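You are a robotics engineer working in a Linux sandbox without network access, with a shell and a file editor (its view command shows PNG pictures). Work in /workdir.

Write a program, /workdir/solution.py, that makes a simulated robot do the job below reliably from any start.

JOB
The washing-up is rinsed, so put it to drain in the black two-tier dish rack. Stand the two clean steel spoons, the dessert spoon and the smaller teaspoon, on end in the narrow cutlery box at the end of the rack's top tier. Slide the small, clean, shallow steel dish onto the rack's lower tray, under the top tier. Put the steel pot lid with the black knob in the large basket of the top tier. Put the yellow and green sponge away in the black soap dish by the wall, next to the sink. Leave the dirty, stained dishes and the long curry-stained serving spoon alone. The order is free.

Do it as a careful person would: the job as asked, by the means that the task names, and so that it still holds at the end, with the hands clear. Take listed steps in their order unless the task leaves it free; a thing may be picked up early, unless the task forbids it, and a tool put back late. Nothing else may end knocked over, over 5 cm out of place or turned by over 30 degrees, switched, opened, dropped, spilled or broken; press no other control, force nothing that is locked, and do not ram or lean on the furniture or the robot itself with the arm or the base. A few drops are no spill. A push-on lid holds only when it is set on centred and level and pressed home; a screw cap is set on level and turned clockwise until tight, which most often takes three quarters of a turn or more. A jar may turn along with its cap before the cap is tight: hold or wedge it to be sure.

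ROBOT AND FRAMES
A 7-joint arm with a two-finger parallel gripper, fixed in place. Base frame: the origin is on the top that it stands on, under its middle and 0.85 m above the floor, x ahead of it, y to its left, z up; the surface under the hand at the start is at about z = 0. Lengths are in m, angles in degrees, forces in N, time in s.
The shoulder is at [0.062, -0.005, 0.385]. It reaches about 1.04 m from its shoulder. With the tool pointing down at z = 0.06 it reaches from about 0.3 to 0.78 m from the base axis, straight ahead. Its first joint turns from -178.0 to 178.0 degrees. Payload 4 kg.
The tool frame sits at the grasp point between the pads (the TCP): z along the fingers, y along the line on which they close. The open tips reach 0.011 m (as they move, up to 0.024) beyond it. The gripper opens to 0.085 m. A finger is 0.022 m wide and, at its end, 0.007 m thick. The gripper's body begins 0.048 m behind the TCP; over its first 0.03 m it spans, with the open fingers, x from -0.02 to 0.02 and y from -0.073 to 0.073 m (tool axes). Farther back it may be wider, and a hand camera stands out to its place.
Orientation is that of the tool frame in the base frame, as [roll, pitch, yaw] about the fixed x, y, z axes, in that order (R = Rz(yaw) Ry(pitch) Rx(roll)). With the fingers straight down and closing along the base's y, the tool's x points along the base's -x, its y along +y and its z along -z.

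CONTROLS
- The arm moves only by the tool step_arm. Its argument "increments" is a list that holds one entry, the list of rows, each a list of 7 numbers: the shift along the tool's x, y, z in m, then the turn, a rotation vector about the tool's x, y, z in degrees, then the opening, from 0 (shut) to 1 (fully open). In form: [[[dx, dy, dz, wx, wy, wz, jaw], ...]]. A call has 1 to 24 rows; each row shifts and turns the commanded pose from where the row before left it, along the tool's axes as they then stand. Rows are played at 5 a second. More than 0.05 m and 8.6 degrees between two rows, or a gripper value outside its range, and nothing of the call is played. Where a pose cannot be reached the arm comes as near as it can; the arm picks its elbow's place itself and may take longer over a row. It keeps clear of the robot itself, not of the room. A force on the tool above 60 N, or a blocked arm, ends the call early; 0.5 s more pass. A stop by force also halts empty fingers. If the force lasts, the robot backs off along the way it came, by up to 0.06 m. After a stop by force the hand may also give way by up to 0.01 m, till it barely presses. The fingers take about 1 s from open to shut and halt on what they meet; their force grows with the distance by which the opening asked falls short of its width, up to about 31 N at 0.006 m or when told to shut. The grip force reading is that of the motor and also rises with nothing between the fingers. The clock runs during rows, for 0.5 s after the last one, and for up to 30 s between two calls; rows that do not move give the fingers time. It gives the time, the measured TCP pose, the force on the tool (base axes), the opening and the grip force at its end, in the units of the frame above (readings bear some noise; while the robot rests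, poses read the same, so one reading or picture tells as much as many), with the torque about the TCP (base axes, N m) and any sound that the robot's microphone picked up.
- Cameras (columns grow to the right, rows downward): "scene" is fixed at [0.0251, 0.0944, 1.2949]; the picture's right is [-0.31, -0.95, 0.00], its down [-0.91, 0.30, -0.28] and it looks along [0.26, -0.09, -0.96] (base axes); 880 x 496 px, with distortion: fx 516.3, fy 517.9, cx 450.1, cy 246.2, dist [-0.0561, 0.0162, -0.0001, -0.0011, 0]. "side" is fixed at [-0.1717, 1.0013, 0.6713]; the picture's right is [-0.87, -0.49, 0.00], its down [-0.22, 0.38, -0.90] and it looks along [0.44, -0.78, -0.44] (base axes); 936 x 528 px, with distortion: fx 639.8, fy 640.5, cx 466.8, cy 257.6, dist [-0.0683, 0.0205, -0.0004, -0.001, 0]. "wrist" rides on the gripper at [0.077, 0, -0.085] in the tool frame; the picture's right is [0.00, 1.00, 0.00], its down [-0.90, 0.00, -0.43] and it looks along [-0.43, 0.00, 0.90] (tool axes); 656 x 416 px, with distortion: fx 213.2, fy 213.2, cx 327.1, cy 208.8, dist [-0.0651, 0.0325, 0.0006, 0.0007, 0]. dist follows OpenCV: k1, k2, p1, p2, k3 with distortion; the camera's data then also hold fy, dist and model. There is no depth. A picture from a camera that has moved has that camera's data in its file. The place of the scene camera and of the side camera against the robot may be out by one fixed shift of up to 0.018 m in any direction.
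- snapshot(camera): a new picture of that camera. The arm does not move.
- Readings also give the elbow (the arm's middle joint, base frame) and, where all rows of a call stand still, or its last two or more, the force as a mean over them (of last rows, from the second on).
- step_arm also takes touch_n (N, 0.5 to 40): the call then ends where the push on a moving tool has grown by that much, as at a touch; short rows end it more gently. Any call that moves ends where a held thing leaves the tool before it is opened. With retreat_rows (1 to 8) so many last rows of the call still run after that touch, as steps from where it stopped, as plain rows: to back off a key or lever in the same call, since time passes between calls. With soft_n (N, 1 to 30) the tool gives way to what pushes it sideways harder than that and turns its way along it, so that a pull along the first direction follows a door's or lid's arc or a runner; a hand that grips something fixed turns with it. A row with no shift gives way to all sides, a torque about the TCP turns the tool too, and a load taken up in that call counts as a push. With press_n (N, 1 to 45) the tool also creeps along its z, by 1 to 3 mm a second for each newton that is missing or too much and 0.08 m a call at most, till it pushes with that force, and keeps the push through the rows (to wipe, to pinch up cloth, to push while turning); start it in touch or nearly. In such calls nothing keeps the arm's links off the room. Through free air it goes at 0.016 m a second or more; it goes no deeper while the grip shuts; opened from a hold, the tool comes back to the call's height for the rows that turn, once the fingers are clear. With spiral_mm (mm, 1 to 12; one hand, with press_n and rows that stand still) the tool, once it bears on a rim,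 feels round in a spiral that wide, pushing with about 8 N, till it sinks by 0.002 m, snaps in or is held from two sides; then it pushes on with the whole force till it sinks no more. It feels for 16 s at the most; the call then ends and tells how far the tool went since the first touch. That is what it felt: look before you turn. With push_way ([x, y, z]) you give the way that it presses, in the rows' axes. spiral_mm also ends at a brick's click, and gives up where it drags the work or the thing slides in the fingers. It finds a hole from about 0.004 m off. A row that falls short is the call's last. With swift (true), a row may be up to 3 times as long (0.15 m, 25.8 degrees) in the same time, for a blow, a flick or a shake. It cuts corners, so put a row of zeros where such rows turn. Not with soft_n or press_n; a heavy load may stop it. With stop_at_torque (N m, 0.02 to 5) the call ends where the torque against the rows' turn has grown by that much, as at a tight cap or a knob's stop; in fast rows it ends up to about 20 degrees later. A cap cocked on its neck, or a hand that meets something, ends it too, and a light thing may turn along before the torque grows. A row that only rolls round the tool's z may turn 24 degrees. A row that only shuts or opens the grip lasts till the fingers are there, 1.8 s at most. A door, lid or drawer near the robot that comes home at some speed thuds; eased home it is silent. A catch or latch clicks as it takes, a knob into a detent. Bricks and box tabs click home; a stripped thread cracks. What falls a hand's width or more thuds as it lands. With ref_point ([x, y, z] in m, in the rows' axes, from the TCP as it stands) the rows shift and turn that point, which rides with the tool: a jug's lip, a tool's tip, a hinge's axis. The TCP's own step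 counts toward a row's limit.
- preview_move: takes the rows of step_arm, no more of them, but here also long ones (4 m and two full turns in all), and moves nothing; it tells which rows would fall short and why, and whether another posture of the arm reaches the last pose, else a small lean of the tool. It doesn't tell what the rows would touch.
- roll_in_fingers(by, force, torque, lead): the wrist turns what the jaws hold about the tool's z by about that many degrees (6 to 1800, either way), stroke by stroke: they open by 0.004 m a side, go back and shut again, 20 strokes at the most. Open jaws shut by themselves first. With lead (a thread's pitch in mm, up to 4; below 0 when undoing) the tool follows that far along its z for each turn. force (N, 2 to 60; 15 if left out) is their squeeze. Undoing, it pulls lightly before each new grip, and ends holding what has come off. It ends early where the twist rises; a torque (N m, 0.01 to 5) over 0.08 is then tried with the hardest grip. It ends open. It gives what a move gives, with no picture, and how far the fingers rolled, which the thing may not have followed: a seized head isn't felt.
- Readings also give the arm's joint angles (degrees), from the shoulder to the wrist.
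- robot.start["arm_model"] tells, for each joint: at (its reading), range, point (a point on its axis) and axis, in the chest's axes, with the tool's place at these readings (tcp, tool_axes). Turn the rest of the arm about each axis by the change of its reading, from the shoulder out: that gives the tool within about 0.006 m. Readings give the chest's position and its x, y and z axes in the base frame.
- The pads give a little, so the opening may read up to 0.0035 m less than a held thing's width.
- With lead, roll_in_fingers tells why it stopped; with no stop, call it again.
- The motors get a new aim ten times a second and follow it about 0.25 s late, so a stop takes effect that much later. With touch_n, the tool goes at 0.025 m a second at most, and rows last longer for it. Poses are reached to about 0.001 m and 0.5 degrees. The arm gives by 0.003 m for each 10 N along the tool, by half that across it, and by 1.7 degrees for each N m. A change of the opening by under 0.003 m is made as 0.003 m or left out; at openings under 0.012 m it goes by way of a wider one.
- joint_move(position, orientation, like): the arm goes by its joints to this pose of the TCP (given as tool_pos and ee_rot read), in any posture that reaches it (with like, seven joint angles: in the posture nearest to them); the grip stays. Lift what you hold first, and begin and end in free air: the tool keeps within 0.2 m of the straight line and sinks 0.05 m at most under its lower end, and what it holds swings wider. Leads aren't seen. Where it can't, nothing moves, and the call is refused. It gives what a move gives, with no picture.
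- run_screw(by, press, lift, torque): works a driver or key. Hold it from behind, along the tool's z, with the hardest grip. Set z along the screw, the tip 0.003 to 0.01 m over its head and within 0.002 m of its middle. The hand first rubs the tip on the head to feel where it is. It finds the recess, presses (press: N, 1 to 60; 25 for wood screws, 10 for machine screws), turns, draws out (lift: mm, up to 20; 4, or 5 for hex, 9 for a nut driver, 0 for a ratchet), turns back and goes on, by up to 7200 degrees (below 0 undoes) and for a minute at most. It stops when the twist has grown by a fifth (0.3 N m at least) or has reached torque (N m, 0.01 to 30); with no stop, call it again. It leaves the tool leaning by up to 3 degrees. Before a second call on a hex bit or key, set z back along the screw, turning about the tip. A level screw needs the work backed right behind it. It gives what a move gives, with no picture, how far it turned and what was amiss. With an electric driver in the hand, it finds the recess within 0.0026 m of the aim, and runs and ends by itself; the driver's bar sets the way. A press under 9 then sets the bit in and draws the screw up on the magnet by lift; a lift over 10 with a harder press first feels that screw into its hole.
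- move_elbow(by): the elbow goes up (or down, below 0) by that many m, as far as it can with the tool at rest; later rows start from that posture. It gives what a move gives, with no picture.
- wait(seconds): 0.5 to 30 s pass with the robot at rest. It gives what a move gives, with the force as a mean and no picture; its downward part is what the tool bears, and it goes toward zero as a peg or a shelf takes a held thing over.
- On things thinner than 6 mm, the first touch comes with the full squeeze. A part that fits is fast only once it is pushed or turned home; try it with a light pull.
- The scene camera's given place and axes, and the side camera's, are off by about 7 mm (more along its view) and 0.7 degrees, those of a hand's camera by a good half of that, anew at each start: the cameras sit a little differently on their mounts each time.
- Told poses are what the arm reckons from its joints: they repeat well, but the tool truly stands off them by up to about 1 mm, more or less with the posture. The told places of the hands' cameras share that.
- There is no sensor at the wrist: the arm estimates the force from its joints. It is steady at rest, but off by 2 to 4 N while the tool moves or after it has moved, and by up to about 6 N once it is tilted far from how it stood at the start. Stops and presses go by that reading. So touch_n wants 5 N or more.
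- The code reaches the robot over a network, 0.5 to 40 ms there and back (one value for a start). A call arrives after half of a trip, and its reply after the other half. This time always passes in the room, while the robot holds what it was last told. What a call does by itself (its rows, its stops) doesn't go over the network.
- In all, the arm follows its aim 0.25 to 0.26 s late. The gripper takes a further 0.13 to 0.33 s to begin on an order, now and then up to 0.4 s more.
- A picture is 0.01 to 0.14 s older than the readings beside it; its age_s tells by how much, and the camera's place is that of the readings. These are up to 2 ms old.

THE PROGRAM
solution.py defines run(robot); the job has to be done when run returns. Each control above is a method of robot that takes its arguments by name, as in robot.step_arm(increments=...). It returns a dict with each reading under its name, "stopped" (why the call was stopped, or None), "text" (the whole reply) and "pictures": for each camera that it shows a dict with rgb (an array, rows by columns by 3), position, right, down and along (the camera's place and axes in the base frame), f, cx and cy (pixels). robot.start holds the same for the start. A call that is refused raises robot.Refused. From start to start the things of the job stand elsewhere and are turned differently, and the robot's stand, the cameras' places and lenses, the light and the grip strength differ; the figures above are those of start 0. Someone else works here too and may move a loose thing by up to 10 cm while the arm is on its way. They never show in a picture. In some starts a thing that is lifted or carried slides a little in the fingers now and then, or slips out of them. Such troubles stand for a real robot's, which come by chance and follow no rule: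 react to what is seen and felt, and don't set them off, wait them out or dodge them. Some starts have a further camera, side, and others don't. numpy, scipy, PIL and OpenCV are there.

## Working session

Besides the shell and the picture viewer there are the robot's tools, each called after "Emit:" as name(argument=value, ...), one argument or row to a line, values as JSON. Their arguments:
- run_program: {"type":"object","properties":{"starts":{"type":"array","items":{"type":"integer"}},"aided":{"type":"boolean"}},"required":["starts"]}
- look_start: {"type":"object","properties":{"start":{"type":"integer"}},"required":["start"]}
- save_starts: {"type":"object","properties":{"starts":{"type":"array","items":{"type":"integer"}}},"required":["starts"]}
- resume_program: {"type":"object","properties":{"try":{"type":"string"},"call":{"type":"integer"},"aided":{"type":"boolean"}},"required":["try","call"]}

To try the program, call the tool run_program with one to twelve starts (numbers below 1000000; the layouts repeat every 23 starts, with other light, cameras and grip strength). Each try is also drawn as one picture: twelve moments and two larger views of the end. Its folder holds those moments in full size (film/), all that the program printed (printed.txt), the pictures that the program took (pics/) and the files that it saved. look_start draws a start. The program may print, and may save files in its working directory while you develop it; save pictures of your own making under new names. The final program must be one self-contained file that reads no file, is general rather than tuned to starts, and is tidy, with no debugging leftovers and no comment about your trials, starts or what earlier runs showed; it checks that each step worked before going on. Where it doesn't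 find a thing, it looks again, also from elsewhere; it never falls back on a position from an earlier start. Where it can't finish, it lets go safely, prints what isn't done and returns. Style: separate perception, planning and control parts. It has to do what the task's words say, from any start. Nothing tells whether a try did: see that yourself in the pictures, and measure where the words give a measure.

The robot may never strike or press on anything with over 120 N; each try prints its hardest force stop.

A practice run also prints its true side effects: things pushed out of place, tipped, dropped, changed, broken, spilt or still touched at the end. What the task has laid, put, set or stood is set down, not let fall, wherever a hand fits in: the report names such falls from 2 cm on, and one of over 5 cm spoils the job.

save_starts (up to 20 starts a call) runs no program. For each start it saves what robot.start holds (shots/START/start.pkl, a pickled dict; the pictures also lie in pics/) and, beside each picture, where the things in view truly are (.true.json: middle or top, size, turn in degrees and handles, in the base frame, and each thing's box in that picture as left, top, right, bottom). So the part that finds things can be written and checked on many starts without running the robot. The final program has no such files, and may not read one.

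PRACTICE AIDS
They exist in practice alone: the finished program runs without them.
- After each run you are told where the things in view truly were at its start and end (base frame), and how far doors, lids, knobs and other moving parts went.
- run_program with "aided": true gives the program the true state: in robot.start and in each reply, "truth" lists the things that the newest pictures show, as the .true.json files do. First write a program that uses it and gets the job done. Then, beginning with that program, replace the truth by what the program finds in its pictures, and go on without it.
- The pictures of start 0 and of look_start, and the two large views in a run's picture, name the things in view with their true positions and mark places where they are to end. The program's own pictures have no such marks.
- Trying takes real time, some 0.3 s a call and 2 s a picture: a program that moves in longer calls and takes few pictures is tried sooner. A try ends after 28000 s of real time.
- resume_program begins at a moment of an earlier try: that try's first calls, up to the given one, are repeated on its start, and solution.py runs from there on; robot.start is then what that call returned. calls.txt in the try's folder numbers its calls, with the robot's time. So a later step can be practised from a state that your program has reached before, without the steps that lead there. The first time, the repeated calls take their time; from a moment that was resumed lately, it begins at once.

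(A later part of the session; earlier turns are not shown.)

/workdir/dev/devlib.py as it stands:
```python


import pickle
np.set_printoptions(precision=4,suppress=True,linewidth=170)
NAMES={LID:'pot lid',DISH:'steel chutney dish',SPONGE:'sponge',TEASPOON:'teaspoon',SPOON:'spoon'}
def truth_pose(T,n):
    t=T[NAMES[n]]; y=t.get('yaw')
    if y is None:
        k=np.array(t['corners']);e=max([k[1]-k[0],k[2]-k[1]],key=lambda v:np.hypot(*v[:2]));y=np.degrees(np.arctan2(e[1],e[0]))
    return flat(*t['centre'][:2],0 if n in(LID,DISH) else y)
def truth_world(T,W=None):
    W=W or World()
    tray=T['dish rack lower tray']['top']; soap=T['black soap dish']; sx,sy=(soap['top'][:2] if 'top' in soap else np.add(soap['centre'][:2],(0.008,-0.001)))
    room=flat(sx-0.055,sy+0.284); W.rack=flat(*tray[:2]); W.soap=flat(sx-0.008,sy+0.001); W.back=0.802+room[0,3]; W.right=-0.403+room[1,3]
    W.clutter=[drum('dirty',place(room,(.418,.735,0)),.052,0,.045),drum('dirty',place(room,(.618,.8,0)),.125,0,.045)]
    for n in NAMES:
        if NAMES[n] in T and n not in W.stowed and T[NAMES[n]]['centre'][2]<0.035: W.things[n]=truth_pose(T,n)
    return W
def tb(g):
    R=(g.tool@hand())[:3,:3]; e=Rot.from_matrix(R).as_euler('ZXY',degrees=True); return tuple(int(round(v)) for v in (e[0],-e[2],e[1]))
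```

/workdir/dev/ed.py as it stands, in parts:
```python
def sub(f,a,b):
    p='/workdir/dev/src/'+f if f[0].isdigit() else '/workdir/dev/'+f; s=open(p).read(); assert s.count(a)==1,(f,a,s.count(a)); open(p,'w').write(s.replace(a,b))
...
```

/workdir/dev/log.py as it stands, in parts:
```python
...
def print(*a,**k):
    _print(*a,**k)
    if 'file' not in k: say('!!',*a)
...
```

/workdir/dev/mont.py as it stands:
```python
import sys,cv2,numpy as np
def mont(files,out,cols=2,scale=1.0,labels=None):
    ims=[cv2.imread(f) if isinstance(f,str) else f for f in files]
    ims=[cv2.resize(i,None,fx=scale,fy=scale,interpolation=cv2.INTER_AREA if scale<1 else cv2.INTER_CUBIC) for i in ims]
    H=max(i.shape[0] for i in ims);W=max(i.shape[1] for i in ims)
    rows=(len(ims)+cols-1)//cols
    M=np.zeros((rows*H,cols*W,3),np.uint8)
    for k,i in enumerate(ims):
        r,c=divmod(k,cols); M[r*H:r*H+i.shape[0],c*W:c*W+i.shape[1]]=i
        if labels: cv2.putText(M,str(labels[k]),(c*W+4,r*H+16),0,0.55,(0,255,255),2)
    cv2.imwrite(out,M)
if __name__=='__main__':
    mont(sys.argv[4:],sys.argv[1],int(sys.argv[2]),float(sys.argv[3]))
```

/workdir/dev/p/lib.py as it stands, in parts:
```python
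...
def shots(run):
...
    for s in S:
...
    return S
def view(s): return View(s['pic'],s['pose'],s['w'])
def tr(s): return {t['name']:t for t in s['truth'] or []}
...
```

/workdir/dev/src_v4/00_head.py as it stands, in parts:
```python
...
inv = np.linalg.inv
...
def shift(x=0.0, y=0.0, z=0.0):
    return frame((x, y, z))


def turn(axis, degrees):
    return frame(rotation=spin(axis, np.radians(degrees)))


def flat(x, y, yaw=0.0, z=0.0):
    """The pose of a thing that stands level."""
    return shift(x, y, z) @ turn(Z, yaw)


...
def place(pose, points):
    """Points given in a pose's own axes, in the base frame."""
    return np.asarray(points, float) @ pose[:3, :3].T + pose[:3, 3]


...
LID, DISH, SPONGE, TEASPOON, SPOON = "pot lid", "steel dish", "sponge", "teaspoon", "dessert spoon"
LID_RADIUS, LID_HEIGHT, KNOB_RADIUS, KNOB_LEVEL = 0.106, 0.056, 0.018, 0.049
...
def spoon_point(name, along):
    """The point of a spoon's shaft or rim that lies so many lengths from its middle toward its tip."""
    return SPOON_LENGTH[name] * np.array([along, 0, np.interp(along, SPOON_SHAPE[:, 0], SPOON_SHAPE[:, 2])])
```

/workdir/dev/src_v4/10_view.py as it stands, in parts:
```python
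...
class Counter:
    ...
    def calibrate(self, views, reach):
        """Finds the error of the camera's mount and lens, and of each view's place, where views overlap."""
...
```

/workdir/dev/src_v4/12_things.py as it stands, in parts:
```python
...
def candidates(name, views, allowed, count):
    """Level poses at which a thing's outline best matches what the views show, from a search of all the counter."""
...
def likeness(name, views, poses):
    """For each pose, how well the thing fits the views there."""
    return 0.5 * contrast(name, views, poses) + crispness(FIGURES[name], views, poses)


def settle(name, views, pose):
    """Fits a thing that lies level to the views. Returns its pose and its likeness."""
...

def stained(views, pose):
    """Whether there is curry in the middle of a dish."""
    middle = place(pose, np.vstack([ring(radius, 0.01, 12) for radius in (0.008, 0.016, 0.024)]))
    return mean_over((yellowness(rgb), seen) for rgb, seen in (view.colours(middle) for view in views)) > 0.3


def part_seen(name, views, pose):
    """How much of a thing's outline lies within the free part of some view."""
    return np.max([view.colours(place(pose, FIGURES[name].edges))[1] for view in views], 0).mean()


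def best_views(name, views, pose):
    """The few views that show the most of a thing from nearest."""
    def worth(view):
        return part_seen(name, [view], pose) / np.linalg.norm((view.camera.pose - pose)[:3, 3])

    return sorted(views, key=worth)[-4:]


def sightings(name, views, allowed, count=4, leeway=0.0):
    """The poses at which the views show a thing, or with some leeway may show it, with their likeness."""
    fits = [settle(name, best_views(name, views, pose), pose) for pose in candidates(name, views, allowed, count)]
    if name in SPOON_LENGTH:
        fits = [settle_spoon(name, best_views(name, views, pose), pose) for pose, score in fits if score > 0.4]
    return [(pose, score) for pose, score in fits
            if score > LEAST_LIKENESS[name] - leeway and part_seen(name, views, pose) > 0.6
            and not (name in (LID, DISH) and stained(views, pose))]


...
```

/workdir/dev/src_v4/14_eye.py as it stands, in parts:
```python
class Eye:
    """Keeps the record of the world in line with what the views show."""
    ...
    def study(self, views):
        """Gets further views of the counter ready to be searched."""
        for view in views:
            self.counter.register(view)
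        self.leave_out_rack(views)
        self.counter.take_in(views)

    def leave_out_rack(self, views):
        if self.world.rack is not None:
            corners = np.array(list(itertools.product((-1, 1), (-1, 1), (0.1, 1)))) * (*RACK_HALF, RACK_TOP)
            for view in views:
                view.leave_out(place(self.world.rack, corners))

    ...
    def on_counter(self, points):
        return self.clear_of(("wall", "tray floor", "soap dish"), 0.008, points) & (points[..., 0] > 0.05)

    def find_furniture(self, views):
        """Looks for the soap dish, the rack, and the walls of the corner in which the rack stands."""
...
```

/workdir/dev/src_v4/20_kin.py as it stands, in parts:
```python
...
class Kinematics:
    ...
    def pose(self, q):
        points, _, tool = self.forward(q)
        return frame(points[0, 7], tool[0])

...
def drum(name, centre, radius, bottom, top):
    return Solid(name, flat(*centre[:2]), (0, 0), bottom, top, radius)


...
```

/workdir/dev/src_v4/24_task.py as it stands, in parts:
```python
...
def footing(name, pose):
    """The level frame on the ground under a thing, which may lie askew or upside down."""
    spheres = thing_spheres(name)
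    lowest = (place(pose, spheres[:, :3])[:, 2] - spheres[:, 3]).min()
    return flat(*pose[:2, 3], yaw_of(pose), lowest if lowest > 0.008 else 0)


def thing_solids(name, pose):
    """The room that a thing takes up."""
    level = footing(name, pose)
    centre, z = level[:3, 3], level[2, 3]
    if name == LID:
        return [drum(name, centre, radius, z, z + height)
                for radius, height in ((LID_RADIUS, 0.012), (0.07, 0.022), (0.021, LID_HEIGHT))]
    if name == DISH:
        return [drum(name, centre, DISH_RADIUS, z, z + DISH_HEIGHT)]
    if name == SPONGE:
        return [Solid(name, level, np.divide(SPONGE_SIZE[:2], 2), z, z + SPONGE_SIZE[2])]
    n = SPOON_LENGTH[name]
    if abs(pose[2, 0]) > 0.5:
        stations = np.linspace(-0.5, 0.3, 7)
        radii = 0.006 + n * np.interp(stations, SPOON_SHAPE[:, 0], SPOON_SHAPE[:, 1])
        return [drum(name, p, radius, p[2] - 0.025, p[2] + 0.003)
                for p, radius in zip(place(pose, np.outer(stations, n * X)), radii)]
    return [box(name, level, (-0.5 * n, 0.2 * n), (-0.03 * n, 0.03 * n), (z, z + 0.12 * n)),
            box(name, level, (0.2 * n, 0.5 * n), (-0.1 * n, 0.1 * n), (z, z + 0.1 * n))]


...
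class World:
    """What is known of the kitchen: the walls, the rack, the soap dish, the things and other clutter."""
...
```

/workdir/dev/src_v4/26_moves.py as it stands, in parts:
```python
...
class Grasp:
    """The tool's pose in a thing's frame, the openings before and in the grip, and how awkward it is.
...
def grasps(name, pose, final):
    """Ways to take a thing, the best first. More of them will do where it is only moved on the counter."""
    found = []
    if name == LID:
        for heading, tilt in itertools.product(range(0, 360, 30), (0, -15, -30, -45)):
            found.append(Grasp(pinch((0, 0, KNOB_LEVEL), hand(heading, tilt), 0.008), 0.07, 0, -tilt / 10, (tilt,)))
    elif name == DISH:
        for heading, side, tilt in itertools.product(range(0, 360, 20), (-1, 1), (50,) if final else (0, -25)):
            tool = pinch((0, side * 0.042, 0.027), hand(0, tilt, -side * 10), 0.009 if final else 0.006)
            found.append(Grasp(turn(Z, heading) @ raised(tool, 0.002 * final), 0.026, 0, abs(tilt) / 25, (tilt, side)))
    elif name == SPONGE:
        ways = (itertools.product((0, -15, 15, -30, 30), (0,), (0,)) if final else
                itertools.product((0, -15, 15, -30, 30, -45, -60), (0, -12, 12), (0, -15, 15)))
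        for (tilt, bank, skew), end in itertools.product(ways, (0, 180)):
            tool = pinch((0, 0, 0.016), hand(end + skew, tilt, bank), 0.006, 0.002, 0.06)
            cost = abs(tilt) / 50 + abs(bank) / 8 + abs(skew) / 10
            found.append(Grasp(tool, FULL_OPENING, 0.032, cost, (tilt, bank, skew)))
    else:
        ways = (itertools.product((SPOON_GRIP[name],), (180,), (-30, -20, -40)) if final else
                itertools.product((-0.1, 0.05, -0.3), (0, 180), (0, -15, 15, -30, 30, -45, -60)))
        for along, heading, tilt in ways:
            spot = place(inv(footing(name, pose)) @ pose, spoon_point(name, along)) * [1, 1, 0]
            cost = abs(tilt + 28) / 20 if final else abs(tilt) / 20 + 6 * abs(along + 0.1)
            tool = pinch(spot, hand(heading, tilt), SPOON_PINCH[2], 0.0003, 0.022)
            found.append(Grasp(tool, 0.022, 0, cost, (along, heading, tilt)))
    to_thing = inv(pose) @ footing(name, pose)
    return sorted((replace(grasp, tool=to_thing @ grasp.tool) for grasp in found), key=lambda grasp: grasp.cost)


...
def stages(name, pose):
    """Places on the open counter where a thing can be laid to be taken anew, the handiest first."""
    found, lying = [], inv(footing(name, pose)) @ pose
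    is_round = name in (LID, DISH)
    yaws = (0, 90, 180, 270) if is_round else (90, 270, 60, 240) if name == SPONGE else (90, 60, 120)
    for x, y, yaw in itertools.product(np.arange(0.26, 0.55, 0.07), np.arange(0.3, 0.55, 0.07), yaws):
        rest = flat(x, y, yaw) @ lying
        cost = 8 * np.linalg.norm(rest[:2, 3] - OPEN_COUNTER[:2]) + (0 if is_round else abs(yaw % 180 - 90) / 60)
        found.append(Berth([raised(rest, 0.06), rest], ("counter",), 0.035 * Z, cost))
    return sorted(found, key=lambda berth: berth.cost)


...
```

View /workdir/runs/044_start201/film.png

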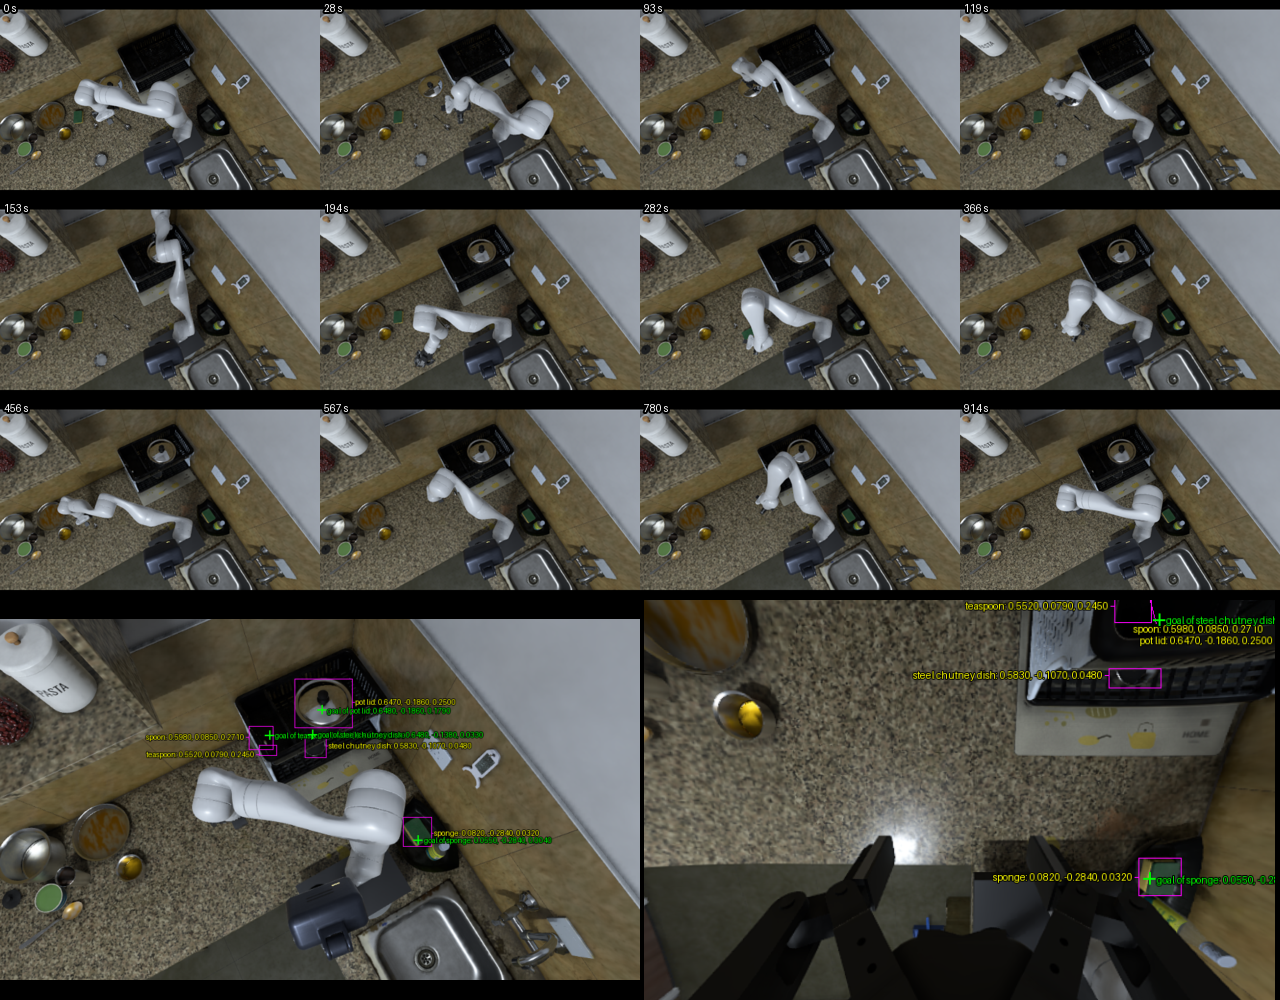

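```bash
cd /workdir; cat runs/043_start135/log.txt | cut -c1-220 | head -60; cat dev/p/d75.py; cat dev/p/lib.py; cat dev/t_res.py
```

```text
[15]    posture off [15. -0. 15.  0.  0.  0.  0.] [-86.  -1.   0. 126. -15.  56.  99.]
[22]    posture off [-18.   0. -18.  -0.   0.   0.  -0.] [-46.   0.  -0. 123. -18.  62.  92.]
[56] furniture 0.802 -0.403 (array([ 0.592, -0.138]), 0.0) (array([ 0.045, -0.282]), 0.7) {'soap dish': [0.89, 0.85], 'dish rack': [1.39]} [-0.0001 -0.002  -0.0026 -0.0029  0.0008  0.0045]
[56]   find pot lid 12 #12 [0.632 0.387] 0 up 0.0,1.0 lik [1.17] err [-0.2 -0.1]
[56]   find steel dish 12 #12 [0.283 0.313] 0 up 0.0,1.0 lik [1.03] err [-0.5 -0. ]
[56]   find sponge 12 #12 [0.649 0.604] 80 up 0.0,1.0 lik [1.25, 1.25] err [-0.5  0. ]
[56]   find dessert spoon 12 #12 [0.429 0.372] 79 up 0.0,1.0 lik [1.03] err [-0.4 -0.5] -0.0 tilt 0
[56]   find teaspoon 12 #12 [0.45  0.604] -131 up 0.0,1.0 lik [0.9, 0.86] err [-0.5  0.1] 0.6 tilt 0
[56] clutter [(0.43, 0.73, 0.05), (0.61, 0.72, 0.05), (0.63, 0.72, 0.05), (0.65, 0.72, 0.05), (0.68, 0.73, 0.04), (0.58, 0.73, 0.04), (0.55, 0.75, 0.03)]
[86]   find pot lid 3 #15 [0.632 0.387] 0 up 0.0,1.0 lik [1.22, 1.22] err [-0.5  0.2]
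[86] PLAN pot lid final (0,) head -150 -> -150 berth [ 0.    -0.048] 15 p [34. 69. -0. 40.  0. 71. -4.] cpu 25
[94]   lies_at pot lid #15 True 0.82 true [0.632, 0.387, 0.028] yaw 5.0 tilt 0
[98]   lies_at pot lid #16 True 0.77 true [0.632, 0.387, 0.028] yaw 5.0 tilt 0
[101]   lifted pot lid w 0.0379 true [0.632, 0.388, 0.098] yaw 5.0 tilt 0 inhand [ 1 -1 29] nominal [ 0  0 57]
[103]    stop: stopped in row 9: the held thing left the tool; the commanded pose is   [0.4692, 0.2979, 0.2119] [0.5, 0.0, -1.4] w 0.0
[105]   backed out [0.4693 0.2978 0.2117] true [0.488, 0.319, 0.037] yaw 4.0 tilt 5
[105] !! Trouble with the pot lid: it is not in the hand.
[117]   find steel dish 3 #20 [0.282 0.312] 0 up 0.0,1.0 lik [0.96] err [-0.7 -0.8]
[117]   find dessert spoon 3 #20 NOT FOUND lik [] true [0.427, 0.372, 0.009] yaw 79.0 tilt 14
[117]   find pot lid 3 #20 NOT FOUND lik [] true [0.488, 0.319, 0.037] yaw 4.0 tilt 5
[166]   GUESSES pot lid [[0.49, 0.32]] [0.87] true [0.488, 0.319, 0.037] yaw 4.0 tilt 5
[188]   find dessert spoon 3 #35 NOT FOUND lik [] true [0.427, 0.372, 0.009] yaw 79.0 tilt 14
[188]   find pot lid 3 #35 NOT FOUND lik [] true [0.488, 0.319, 0.037] yaw 4.0 tilt 5
[248]   GUESSES pot lid [[0.49, 0.32]] [0.86] true [0.488, 0.319, 0.037] yaw 4.0 tilt 5
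[267]   find dessert spoon 3 #50 NOT FOUND lik [] true [0.427, 0.372, 0.009] yaw 79.0 tilt 14
[267]   find pot lid 3 #50 NOT FOUND lik [] true [0.488, 0.319, 0.037] yaw 4.0 tilt 5
[280]   find steel dish 3 #53 [0.282 0.312] 0 up 0.0,1.0 lik [1.04] err [-0.5 -0.6]
[280]   find dessert spoon 3 #53 NOT FOUND lik [] true [0.427, 0.372, 0.009] yaw 79.0 tilt 14
[325]   GUESSES dessert spoon [[0.73, 0.74]] [0.66] true [0.427, 0.372, 0.009] yaw 79.0 tilt 14
[342]   find sponge 3 #68 [0.65  0.604] 81 up 0.0,1.0 lik [1.3, 1.03] err [-0.3  0.2]
[342]   find dessert spoon 3 #68 NOT FOUND lik [] true [0.427, 0.372, 0.009] yaw 79.0 tilt 14
[404]   GUESSES dessert spoon [[0.7, 0.1]] [0.64] true [0.427, 0.372, 0.009] yaw 79.0 tilt 14
[425]   find dessert spoon 2 #82 NOT FOUND lik [] true [0.427, 0.372, 0.009] yaw 79.0 tilt 14
[477]   GUESSES pot lid [[0.49, 0.32]] [0.88] true [0.488, 0.319, 0.037] yaw 4.0 tilt 5
[498]   find pot lid 3 #97 NOT FOUND lik [] true [0.488, 0.319, 0.037] yaw 4.0 tilt 5
[557]   GUESSES pot lid [[0.49, 0.32]] [0.85] true [0.488, 0.319, 0.037] yaw 4.0 tilt 5
[576]   find pot lid 3 #112 NOT FOUND lik [] true [0.488, 0.319, 0.037] yaw 4.0 tilt 5
[625]   GUESSES dessert spoon [[0.74, 0.74]] [0.61] true [0.427, 0.372, 0.009] yaw 79.0 tilt 14
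[644]   find sponge 3 #127 [0.65  0.604] 81 up 0.0,1.0 lik [1.25] err [-0.4 -0.1]
[644]   find dessert spoon 3 #127 NOT FOUND lik [] true [0.427, 0.372, 0.009] yaw 79.0 tilt 14
[707]   GUESSES dessert spoon [] [] true [0.427, 0.372, 0.009] yaw 79.0 tilt 14
[722]    posture off [-7.  0. -7. -0.  1.  0. -1.] [ 49.   5.   0. 104.  10.  64. -53.]
[722] !! Not done: the pot lid, because it was not found.
[722] !! Not done: the dessert spoon, because it was not found.
[722] end cpu 92 pics 139
[722] ['380492']
exec(open('/workdir/dev/p/lib.py').read())
SS=shots('037_start75'); n=TEASPOON
W=World(); E=Eye(W); V=[view(s) for s in SS[:12]]; E.calibrate(V); E.find_furniture(V); E.leave_out_rack(V)
true=flat(.654,.137,83)
ims=[]
for a in (92,113):
    V=[view(s) for s in SS[a-3:a]]; E.study(V)
    al=lambda p:(np.linalg.norm(p[...,:2]-true[:2,3],axis=-1)<.16)&E.on_counter(p)
    for c in candidates(n,V,al,4):
        p,s=settle(n,best_views(n,V,c),c); p2,s2=settle_spoon(n,V,p)
        print(a,c[:2,3].round(3),round(yaw_of(c)),'->',p[:2,3].round(3),round(yaw_of(p)),round(s,2),'->',p2[:2,3].round(3),round(yaw_of(p2)),round(p2[2,2],1),round(s2,2),round(part_seen(n,V,p2),2))
    p,s=settle_spoon(n,V,true); print('true',p[:2,3].round(3),yaw_of(p),p[2,2],s,contrast(n,V,p[None]),crispness(FIGURES[n],V,p[None]),part_seen(n,V,p))
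    m=presence_map(n,V,.008); i,j=((np.array([.654,.137])-CORNER)/(2*CELL)).astype(int)
    ims.append(cv2.resize(u8(m[i-40:i+40,j-50:j+50]),None,fx=4,fy=4,interpolation=0))
    for v in V:
        ims.append(cv2.resize(u8((v.cover*(v.weight>0))[2*i-80:2*i+80,2*j-100:2*j+100]),None,fx=2,fy=2,interpolation=0))
mont(ims,'/workdir/dev/m1.png',4,1)
import sys,glob,pickle,time
sys.path.insert(0,'/workdir/dev')
from mont import mont
for f in ['00_head']+sorted(x.split('/')[-1][:-3] for x in glob.glob('/workdir/dev/src/[12]*.py')):
    exec(compile(open(f'/workdir/dev/src/{f}.py').read(),f,'exec'))
exec(open('/workdir/dev/devlib.py').read())
def shots(run):
    S=[s for s in pickle.load(open(glob.glob(f'/workdir/runs/{run}*/shots.pkl')[0],'rb')) if s['cam']=='wrist']
    for s in S:
        if s['pic']['rgb'].ndim<3: s['pic']['rgb']=cv2.imdecode(s['pic']['rgb'],1)
    return S
def view(s): return View(s['pic'],s['pose'],s['w'])
def tr(s): return {t['name']:t for t in s['truth'] or []}
def u8(a,lo=0,hi=1):
    a=np.clip((a-lo)/(hi-lo)*255,0,255).astype(np.uint8)
    return a if a.ndim==3 else cv2.cvtColor(a,cv2.COLOR_GRAY2BGR)

_K=Kinematics
Kinematics=lambda start:_K(start if 'arm_model' in start else {'arm_model': {'at': [17.15, 19.48, -21.19, 73.56, 6.88, 88.18, 142.51], 'range': [[-175.0, 175.0], [-126.0, 126.0], [-175.0, 175.0], [2.0, 145.0], [-175.0, 175.0], [-117.0, 117.0], [-175.0, 175.0]], 'point': [[0.06, 0.0, -0.1283], [0.0616, -0.0051, 0.0], [0.1305, 0.0095, 0.1984], [0.1937, 0.0352, 0.3975], [0.3553, 0.1669, 0.3917], [0.4393, 0.2314, 0.3884], [0.4391, 0.2317, 0.2209]], 'axis': [[0.0, 0.0, 1.0], [-0.2948, 0.9555, 0.0], [-0.3187, -0.0983, -0.9428], [-0.6005, 0.7905, 0.1205], [-0.7936, -0.6076, 0.0314], [-0.6079, 0.794, 0.0009], [0.0003, -0.0009, 1.0]], 'slides': [False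, False, False, False, False, False, False], 'tcp': [0.4391, 0.2318, 0.0789], 'tool_axes': [[-1.0, 0.0008, 0.0003], [0.0008, 1.0, 0.0009], [-0.0003, 0.0009, -1.0]]}, 'chest position': [-0.0001, 0.0001, 0.3848]})
_pa=Job.put_away
def _only(s,n):
    if n==TEASPOON:
        s.world.stowed[SPOON]=leaning_spoon(SPOON,grasps(SPOON,flat(.4,.4,90),True)[0],s.world.rack,-.04,0)[-1]; s.world.things.pop(SPOON,None)
        _pa(s,n)
Job.put_away=_only
```

```bash
cd /workdir; sed -n 95,160p dev/src/10_view.py | tail -45; head -c 1500 runs/043_start135/calls.txt; cat dev/p/show.py
```

```text
        down, across = (sample(slope, uv) for slope in self.slopes)
        over, along = ((du * down - dv * across) ** 2).mean(-1), ((du * across + dv * down) ** 2).mean(-1)
        return (over - 3 * along) / (over + 3 * along + faint ** 2) + 0.25, sample(self.free, uv)

    def cells_behind(self, points):
        """The cells of the counter that lie behind some points."""
        eye = self.camera.pose[:3, 3].astype(np.float32)
        return cell_of(eye + (points - eye) * eye[2] / np.maximum(eye[2] - points[..., 2:], 0.01))

    def covered(self, points):
        """How surely the counter behind some points is hidden, from 0 to 1, and what this view's word weighs."""
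        cells = self.cells_behind(points)
        return sample(self.cover, cells), sample(self.weight, cells)

    def leave_out(self, corners):
        """Takes no notice of the counter behind a convex body."""
        shadow = np.zeros(CELLS, np.float32)
        cv2.fillConvexPoly(shadow, cv2.convexHull(np.ascontiguousarray(self.cells_behind(corners), np.int32)), 1)
        pixels = np.indices(self.free.shape)[::-1, 2::4, 2::4].transpose(1, 2, 0)
        hidden = sample(shadow, cell_of(self.camera.hit(pixels)).reshape(pixels.shape))
        self.free *= 1 - cv2.resize(hidden, self.free.shape[::-1])
        self.weight *= 1 - shadow


CELL, CORNER, CELLS = 0.0015, np.array([-0.05, -0.4], np.float32), (580, 800)


def cell_points(level=0.0, every=1):
    """The grid on which the counter is mapped: x runs down its rows and y along its columns."""
    x, y = (first + CELL * np.arange(0, count, every) for first, count in zip(CORNER, CELLS))
    return np.stack(np.broadcast_arrays(x[:, None], y, level), -1, dtype=np.float32)


def cell_of(points):
    return ((np.asarray(points)[..., :2] - CORNER) / CELL)[..., ::-1]


class Counter:
    """The speckles of the granite as all views show them. They serve to correct the camera's place,
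    and to tell things from the counter: whatever lies there hides them. On the mat, whatever is not plain counts."""
    MOUNT_ERROR = np.array([0.003, 0.003, 0.008] + [0.007] * 3)
    POSE_ERROR = np.array([0.0005] * 3 + [0.001] * 3)
    MATCH_ERROR = 0.0004

    def __init__(self):
1 6.7 s joint_move
2 6.7 s snapshot
3 10.5 s joint_move
4 10.5 s snapshot
5 12.5 s joint_move
6 15.4 s joint_move
7 15.4 s snapshot
8 18.1 s joint_move
9 18.1 s snapshot
10 22.5 s joint_move
11 27.0 s joint_move
12 29.8 s joint_move
13 29.8 s snapshot
14 35.0 s joint_move
15 35.0 s snapshot
16 37.4 s joint_move
17 37.4 s snapshot
18 40.1 s joint_move
19 40.1 s snapshot
20 44.6 s joint_move
21 44.6 s snapshot
22 48.6 s joint_move
23 48.6 s snapshot
24 52.5 s joint_move
25 52.5 s snapshot
26 55.5 s joint_move
27 55.5 s snapshot
28 82.5 s joint_move
29 82.5 s snapshot
30 83.8 s joint_move
31 83.8 s snapshot
32 86.4 s joint_move
33 86.4 s snapshot
34 90.4 s step_arm
35 94.0 s joint_move
36 94.0 s snapshot
37 97.5 s step_arm
38 97.5 s snapshot
39 99.3 s step_arm
40 100.8 s step_arm
41 103.1 s step_arm
42 105.2 s step_arm
43 106.9 s joint_move
44 108.0 s step_arm
45 108.0 s snapshot
46 109.3 s joint_move
47 109.3 s snapshot
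48 113.1 s joint_move
49 116.7 s joint_move
50 116.7 s snapshot
51 128.2 s joint_move
52 128.2 s snapshot
53 130.0 s joint_move
54 130.0 s snapshot
55 134.0 s joint_move
56 134.0 s snapshot
57 136.4 s joint_move
58 136.4 s snapshot
59 140.7 s joint_move
60 140.7 s snapshot
61 144.7 s joint_move
62 144.7 s snapshot
63 148.6 s joint_move
64 148.6 s snapshot
65 151.6 s joint_move
66 151.6 s snapshot
67 156.5 s joint_move
68 156.5 s snapshot
69 162.3 s joint_move
70 162.3 s snapshot
71 163.9 s joint_move
72 163.9 s snapshot
73 166.2 s joint_move
74 166.2 s snapshot
exec(open('/workdir/dev/p/lib.py').read())
# show.py cols scale run:idx ...
ims=[];lab=[];C={}
for a in sys.argv[3:]:
    r,i=a.split(':'); C.setdefault(r,None)
    if C[r] is None: C[r]=shots(r)
    for k in i.split(','):
        s=C[r][int(k)]; ims.append((255*(s['pic']['rgb'][...,::-1]/255.)**0.75).astype(np.uint8)); lab.append(f"{r[4:]} #{k} {s['tag']}")
mont(ims,'/workdir/dev/m1.png',int(sys.argv[1]),float(sys.argv[2]),lab)
```

```bash
cd /workdir; cat runs/0{2[5-9],3*,4*}_start*/printed.txt | grep -i "trouble\|not done\|stopped" | sort | uniq -c | sort -rn; ls -d runs/0{2[5-9],3*,4*}_start* | wc -l; grep -h "backed out" -A1 runs/0{3,4}*/log.txt | grep -B1 "pot lid: it is not in\|steel dish: it is not in\|sponge: it is not in" | grep "backed"
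```

```text
     73 Trouble with the teaspoon: it is not in the hand.
     31 Trouble with the sponge: the arm did not take the planned posture.
     28 Trouble with the dessert spoon: it is not in the hand.
     12 Trouble with the dessert spoon: it is not seen where it should be.
     10 Trouble with the pot lid: something is in its way.
     10 Trouble with the pot lid: it is not in the hand.
      7 Trouble with the teaspoon: it is not seen where it should be.
      5 Not done: the teaspoon, because it was not found.
      5 Not done: the steel dish, because it was not got to.
      5 Not done: the pot lid, because it was not got to.
      5 Not done: the dessert spoon, because it was not got to.
      4 Trouble with the teaspoon: the arm did not take the planned posture.
      4 Trouble with the sponge: it is not seen where it should be.
      4 Trouble with the dessert spoon: it is not seen in its place.
      4 Not done: the dessert spoon, because it is not seen in its place.
      3 Trouble with the teaspoon: it is badly gripped.
      3 Trouble with the dessert spoon: the fingers met something above it.
      3 Not done: the sponge, because it was not got to.
      2 Trouble with the teaspoon: something is in its way.
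      2 Trouble with the pot lid: the fingers met something above it.
      2 Not done: the teaspoon, because it was not got to.
      2 Not done: the pot lid, because it was not found.
      2 Not done: the dessert spoon, because the hand cannot get at it.
      1 Trouble with the steel dish: it is not seen in its place.
      1 Trouble with the sponge: the fingers met something above it.
      1 Trouble with the sponge: it is not in the hand.
      1 Trouble with the pot lid: it is not seen in its place.
      1 Not done: the steel dish, because it was not found.
      1 Not done: the steel dish, because it is not seen in its place.
      1 Not done: the sponge, because the hand cannot get at it.
      1 Not done: the sponge, because the arm did not take the planned posture.
      1 Not done: the sponge, because it was not found.
      1 Not done: the pot lid, because it is not seen in its place.
      1 Not done: the dessert spoon, because it was not found.
120
[230]   backed out [0.6981 0.5658 0.1   ] true [0.698, 0.552, 0.016] yaw None tilt None
[108]   backed out [0.64   0.238  0.1276] true [0.641, 0.237, 0.028] yaw -111.0 tilt 0
[109]   backed out [0.6808 0.2971 0.1265] true [0.681, 0.296, 0.028] yaw 60.0 tilt 0
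[108]   backed out [0.4711 0.2608 0.182 ] true [0.497, 0.278, 0.028] yaw 81.0 tilt 0
[112]   backed out [0.6351 0.3451 0.1178] true [0.637, 0.346, 0.028] yaw 165.0 tilt 0
[137]   backed out [0.6365 0.3481 0.112 ] true [0.636, 0.347, 0.028] yaw 163.0 tilt 0
[116]   backed out [0.66   0.3724 0.1275] true [0.663, 0.367, 0.028] yaw 5.0 tilt 0
[141]   backed out [0.6629 0.3684 0.1253] true [0.662, 0.368, 0.028] yaw 4.0 tilt 0
[109]   backed out [0.6332 0.2475 0.1275] true [0.633, 0.25, 0.028] yaw 97.0 tilt 0
[105]   backed out [0.4693 0.2978 0.2117] true [0.488, 0.319, 0.037] yaw 4.0 tilt 5
```

```bash
cd /workdir; export OMP_NUM_THREADS=1 OPENBLAS_NUM_THREADS=1; python3 dev/p/show.py 3 0.66 043_start135:17,18,19,32,33,34
```

```text
(no output)
```

View /workdir/dev/m1.png

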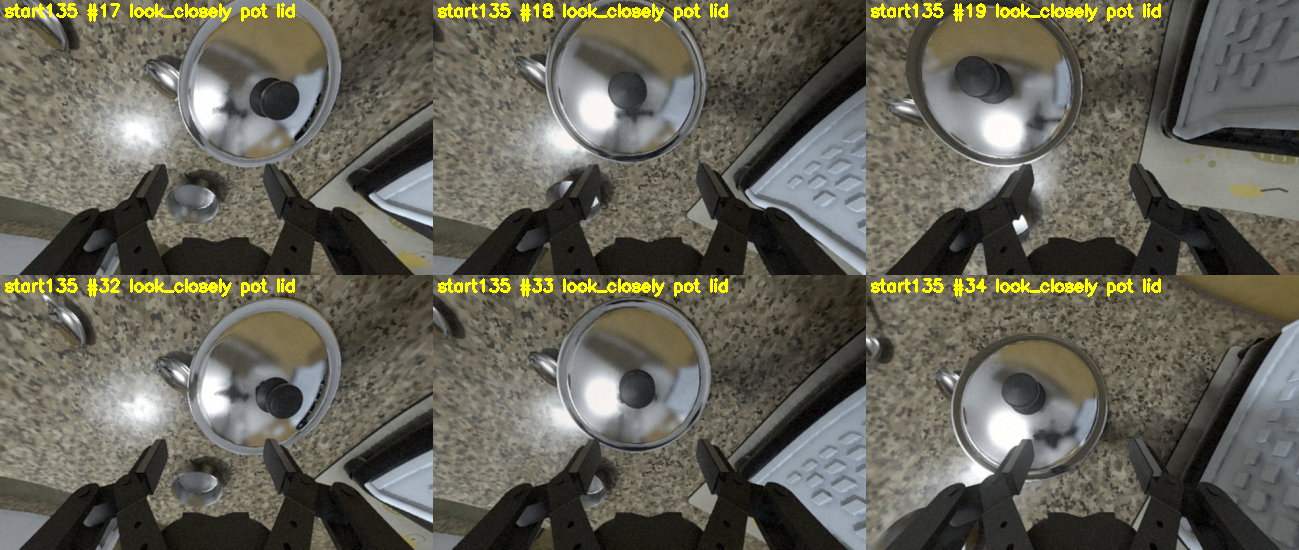

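```bash
cd /workdir/dev; cat > /tmp/e.py <<'EOF'
exec(open('ed.py').read())
sub('12_things.py','''def stained(views, pose):''','''def settle_lid(views, pose):
    """Fits the lid to the views about a level pose. It may also lie with one side propped up on something."""
    def fit(poses):
        return likeness(LID, views, poses)

    ways = itertools.product(range(0, 360, 30), (4, 8, 13, 19), (-0.006, 0, 0.006), (-0.006, 0, 0.006))
    propped = np.array([pose @ flat(x, y, heading) @ shift(-LID_RADIUS) @ turn(Y, -tilt) @ shift(LID_RADIUS)
                        for heading, tilt, x, y in ways])
    best, score = climb(fit, propped[fit(propped).argmax()], (0.003, 0.003, 0.003, 1.5, 1.5, 0), 8, 90)
    level = fit(pose[None])[0]
    return (best, score) if score > level + 0.1 else (pose, level)


def stained(views, pose):''')
sub('12_things.py','''if score > 0.4]
''','''if score > 0.4]
    if name == LID:
        fits = [settle_lid(best_views(name, views, pose), pose) for pose, score in fits if score > 0.3]
''')
EOF
cat ed.py; python3 /tmp/e.py; cat > p/lidt.py <<'EOF'
exec(open('/workdir/dev/p/lib.py').read())
_c=climb; L=[]
def climb(*a,**k):
    r=_c(*a,**k); L.append(r); return r
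def show(tag,V,al,t):
    out=[]
    for c in candidates(LID,V,al,4):
        p,s=settle(LID,best_views(LID,V,c),c); p2,s2=settle_lid(best_views(LID,V,p),p); b,sb=L[-1]
        e=place(b,(0,0,.028))-t['centre'] if t else np.zeros(3)
        if sb>.55: out.append(f"{p[:2,3].round(2)} lev {s:.2f} tilt {sb:.2f} {np.degrees(np.arccos(b[2,2])):.1f}deg"+(f" err {np.round(e*1000)}" if np.abs(e).max()<.03 else ' OTHER')+(' stained' if stained(V,b) else '')+f" seen {part_seen(LID,V,b):.1f}")
    print(tag,'true tilt',t and t.get('tilt'),*out,sep=' | ',flush=True)
for run in sys.argv[1:]:
    SS=shots(run); W=World(); E=Eye(W); V=[view(s) for s in SS[:12]]; E.calibrate(V); E.find_furniture(V); E.leave_out_rack(V)
    T=None
    for s in SS[:12]: T=tr(s).get('pot lid',T)
    show(run+' survey',V,E.on_counter,T)
    for a in [int(l.split('#')[1].split()[0]) for l in open(f'/workdir/runs/{run}/log.txt') if 'find pot lid 3' in l]:
        V=[view(s) for s in SS[a-3:a]]; E.study(V)
        for s in SS[a-3:a]: T=tr(s).get('pot lid',T)
        show(f'   #{a}',V,lambda p:(np.linalg.norm(p[...,:2]-T['centre'][:2],axis=-1)<.16)&E.on_counter(p),T)
EOF
export OMP_NUM_THREADS=1 OPENBLAS_NUM_THREADS=1; time python3 p/lidt.py 043_start135 042_start116 042_start117 042_start120
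```

```text
def sub(f,a,b):
    p='/workdir/dev/src/'+f if f[0].isdigit() else '/workdir/dev/'+f; s=open(p).read(); assert s.count(a)==1,(f,a,s.count(a)); open(p,'w').write(s.replace(a,b))
def cut(f,a,b,new):
    "replace from the start of a up to the start of b (None: end of file)"
    p='/workdir/dev/src/'+f if f[0].isdigit() else '/workdir/dev/'+f; s=open(p).read(); assert s.count(a)==1,(f,a,s.count(a)); i=s.index(a); j=len(s) if b is None else s.index(b,i+1); open(p,'w').write(s[:i]+new+s[j:])
043_start135 survey | true tilt | 0 | [0.63 0.39] lev 1.17 tilt 1.16 0.4deg err [-0. -0.  0.] seen 1.0 | [0.63 0.79] lev 0.62 tilt 0.71 4.6deg OTHER stained seen 0.7
   #15 | true tilt | 0 | [0.63 0.39] lev 1.22 tilt 1.23 0.7deg err [0. 0. 1.] seen 1.0 | [0.61 0.39] lev 0.40 tilt 0.91 6.4deg err [-10.   5.   1.] seen 1.0 | [0.63 0.39] lev 1.22 tilt 1.23 0.6deg err [-0.  0.  1.] seen 1.0
   #20 | true tilt | 5 | [0.49 0.32] lev 0.80 tilt 1.16 4.4deg err [-0.  1.  2.] seen 0.9 | [0.48 0.33] lev 0.65 tilt 0.89 2.4deg err [-1.  3. -0.] seen 1.0 | [0.49 0.33] lev 0.53 tilt 0.97 6.6deg err [4. 3. 2.] seen 1.0
   #35 | true tilt | 5 | [0.49 0.32] lev 0.81 tilt 1.10 4.3deg err [-1.  1.  1.] seen 1.0 | [0.47 0.35] lev 0.34 tilt 0.71 7.1deg err [-2. 18.  1.] seen 1.0 | [0.49 0.32] lev 0.81 tilt 1.11 4.4deg err [-1.  1.  1.] seen 1.0
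   #50 | true tilt | 5 | [0.49 0.32] lev 0.83 tilt 1.14 4.5deg err [-0. -0.  1.] seen 1.0 | [0.48 0.33] lev 0.67 tilt 1.15 4.4deg err [-0. -0.  1.] seen 1.0
   #97 | true tilt | 5 | [0.49 0.32] lev 0.82 tilt 1.14 4.5deg err [0. 0. 2.] seen 1.0 | [0.48 0.33] lev 0.57 tilt 1.14 4.1deg err [-0.  1.  1.] seen 1.0 | [0.49 0.32] lev 0.72 tilt 1.14 4.4deg err [-0.  0.  2.] seen 1.0
   #112 | true tilt | 5 | [0.49 0.32] lev 0.84 tilt 1.17 4.1deg err [-0.  1.  1.] seen 1.0 | [0.48 0.33] lev 0.64 tilt 1.16 4.1deg err [-1.  0.  1.] seen 1.0 | [0.49 0.32] lev 0.84 tilt 1.17 4.1deg err [-0.  1.  1.] seen 1.0
042_start116 survey | true tilt | 0 | [0.48 0.24] lev 1.15 tilt 1.20 1.3deg err [ 2.  1. -0.] seen 1.0
   #15 | true tilt | 0 | [0.48 0.24] lev 1.21 tilt 1.22 0.6deg err [2. 0. 1.] seen 1.0 | [0.47 0.24] lev 0.58 tilt 1.23 1.1deg err [1. 1. 1.] seen 1.0 | [0.48 0.24] lev 1.19 tilt 1.23 0.7deg err [2. 1. 1.] seen 1.0
042_start117 survey | true tilt | 0 | [0.68 0.3 ] lev 1.15 tilt 1.12 0.3deg err [-2.  0.  2.] seen 1.0 | [0.62 0.79] lev 0.73 tilt 0.80 5.2deg OTHER seen 0.7
   #15 | true tilt | 0 | [0.68 0.3 ] lev 1.23 tilt 1.21 0.3deg err [ 0. -1.  0.] seen 1.0 | [0.66 0.3 ] lev 0.41 tilt 0.80 7.6deg err [-16.  -0.   1.] seen 1.0 | [0.68 0.3 ] lev 1.23 tilt 1.21 0.5deg err [ 0. -1.  0.] seen 1.0 | [0.68 0.3 ] lev 0.65 tilt 1.18 0.6deg err [ 0. -2.  1.] seen 1.0
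042_start120 survey | true tilt | 0 | [0.58 0.25] lev 1.05 tilt 1.01 2.5deg err [-0. -0.  1.] seen 1.0 | [0.63 0.79] lev 0.72 tilt 0.81 3.8deg OTHER stained seen 0.7
   #15 | true tilt | 0 | [0.58 0.25] lev 1.16 tilt 1.16 0.7deg err [ 1. -2.  1.] seen 1.0 | [0.58 0.25] lev 1.16 tilt 1.13 1.6deg err [ 2. -2.  2.] seen 1.0
real	0m46.949s
user	0m47.799s
sys	0m0.452s
```

```bash
cd /workdir/dev; cat > /tmp/e.py <<'EOF'
exec(open('ed.py').read())
sub('12_things.py','''    level = fit(pose[None])[0]
    return (best, score) if score > level + 0.1 else (pose, level)
''','''    return max((pose, fit(pose[None])[0]), (best, score - 0.1), key=lambda found: found[1])
''')
sub('12_things.py','''    """Fits the lid to the views about a level pose. It may also lie with one side propped up on something."""''',
'''    """The lid's level pose and its likeness, or a pose with one side propped up if that fits clearly better."""''')
sub('26_moves.py','''        for along, heading, tilt in ways:
            spot = place(inv(footing(name, pose)) @ pose, spoon_point(name, along)) * [1, 1, 0]
''','''        lying = inv(footing(name, pose)) @ pose
        for along, heading, tilt in ways:
            spot = place(lying, spoon_point(name, along)) * [1, 1, 0]
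''')
sub('26_moves.py','''            found.append(Grasp(tool, 0.022, 0, cost, (along, heading, tilt)))
    to_thing = inv(pose) @ footing(name, pose)
    return sorted((replace(grasp, tool=to_thing @ grasp.tool) for grasp in found), key=lambda grasp: grasp.cost)
''','''            found.append(Grasp(inv(lying) @ tool, 0.022, 0, cost, (along, heading, tilt)))
    return sorted(found, key=lambda grasp: grasp.cost)
''')
sub('26_moves.py','''    found, lying = [], inv(footing(name, pose)) @ pose
    is_round = name in (LID, DISH)
''','''    found, is_round = [], name in (LID, DISH)
    lying = np.eye(4) if is_round else inv(footing(name, pose)) @ pose
''')
sub('24_task.py','''        return [drum(name, centre, radius, z, z + height)
''','''        return [drum(name, centre, radius, z, z + height + 2 * (pose[2, 3] - z))
''')
EOF
python3 /tmp/e.py; head -3 t_res.py > t_res2.py; cat t_res2.py | cut -c1-150; ./mk.sh dev dev/t_res2.py; diff src src_v4
```

```text
_K=Kinematics
Kinematics=lambda start:_K(start if 'arm_model' in start else {'arm_model': {'at': [17.15, 19.48, -21.19, 73.56, 6.88, 88.18, 142.51], 'range': [[-175
diff src/12_things.py src_v4/12_things.py
171,182d170
< def settle_lid(views, pose):
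<     """The lid's level pose and its likeness, or a pose with one side propped up if that fits clearly better."""
<     def fit(poses):
<         return likeness(LID, views, poses)
< 
<     ways = itertools.product(range(0, 360, 30), (4, 8, 13, 19), (-0.006, 0, 0.006), (-0.006, 0, 0.006))
<     propped = np.array([pose @ flat(x, y, heading) @ shift(-LID_RADIUS) @ turn(Y, -tilt) @ shift(LID_RADIUS)
<                         for heading, tilt, x, y in ways])
<     best, score = climb(fit, propped[fit(propped).argmax()], (0.003, 0.003, 0.003, 1.5, 1.5, 0), 8, 90)
<     return max((pose, fit(pose[None])[0]), (best, score - 0.1), key=lambda found: found[1])
< 
< 
207,208d194
<     if name == LID:
<         fits = [settle_lid(best_views(name, views, pose), pose) for pose, score in fits if score > 0.3]
diff src/24_task.py src_v4/24_task.py
50c50
<         return [drum(name, centre, radius, z, z + height + 2 * (pose[2, 3] - z))
---
>         return [drum(name, centre, radius, z, z + height)
diff src/26_moves.py src_v4/26_moves.py
94d93
<         lying = inv(footing(name, pose)) @ pose
96c95
<             spot = place(lying, spoon_point(name, along)) * [1, 1, 0]
---
>             spot = place(inv(footing(name, pose)) @ pose, spoon_point(name, along)) * [1, 1, 0]
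99,100c98,100
<             found.append(Grasp(inv(lying) @ tool, 0.022, 0, cost, (along, heading, tilt)))
<     return sorted(found, key=lambda grasp: grasp.cost)
---
>             found.append(Grasp(tool, 0.022, 0, cost, (along, heading, tilt)))
>     to_thing = inv(pose) @ footing(name, pose)
>     return sorted((replace(grasp, tool=to_thing @ grasp.tool) for grasp in found), key=lambda grasp: grasp.cost)
174,175c174,175
<     found, is_round = [], name in (LID, DISH)
<     lying = np.eye(4) if is_round else inv(footing(name, pose)) @ pose
---
>     found, lying = [], inv(footing(name, pose)) @ pose
>     is_round = name in (LID, DISH)
```

Emit:
resume_program(
  try="043_start135",
  call=42,
  aided=true,
)

```text
start 135: the program ran to its end; ended at 1074 s after 428 calls; force stops 0; side effects: none; picture: runs/045_start135/film.png
truly, at the start (base frame, m): spoon middle [0.429, 0.372, 0.009], turned 79.0 degrees; dish rack cutlery box top [0.593, 0.039, 0.179], turned 180.0 degrees; teaspoon middle [0.45, 0.604, 0.007], turned -132.0 degrees; steel chutney dish middle [0.283, 0.313, 0.015], turned -136.0 degrees; dish rack lower tray top [0.593, -0.138, 0.033], turned 180.0 degrees; pot lid middle [0.632, 0.387, 0.028], turned 5.0 degrees; dish rack top basket top [0.593, -0.186, 0.179], turned 180.0 degrees; sponge middle [0.65, 0.604, 0.016]; black soap dish top [0.055, -0.284, 0.004], turned 180.0 degrees
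truly, at the end (base frame, m): spoon middle [0.555, 0.085, 0.271], turned -90.0 degrees; dish rack cutlery box top [0.593, 0.038, 0.179], turned 180.0 degrees; teaspoon middle [0.496, 0.02, 0.238], turned 88.0 degrees; steel chutney dish middle [0.525, -0.14, 0.048], turned -9.0 degrees; dish rack lower tray top [0.593, -0.138, 0.033], turned 180.0 degrees; pot lid middle [0.595, -0.187, 0.25], turned 1.0 degrees; dish rack top basket top [0.593, -0.186, 0.179], turned 180.0 degrees; sponge middle [0.083, -0.284, 0.032]; black soap dish top [0.055, -0.284, 0.004], turned 180.0 degrees
truly, parts that move: sink wall socket switch turns from -7 (shut) to 7 (open) degrees: -7 at the start, -7 to -7 on the way, -7 at the end; left tap handle turns from 0 (shut) to 90 (open) degrees: 0 at the start, 0 to 0 on the way, 0 at the end
Trouble with the teaspoon: it is not in the hand.
Trouble with the teaspoon: it is not in the hand.
Not done: the teaspoon, because it was not found.
```

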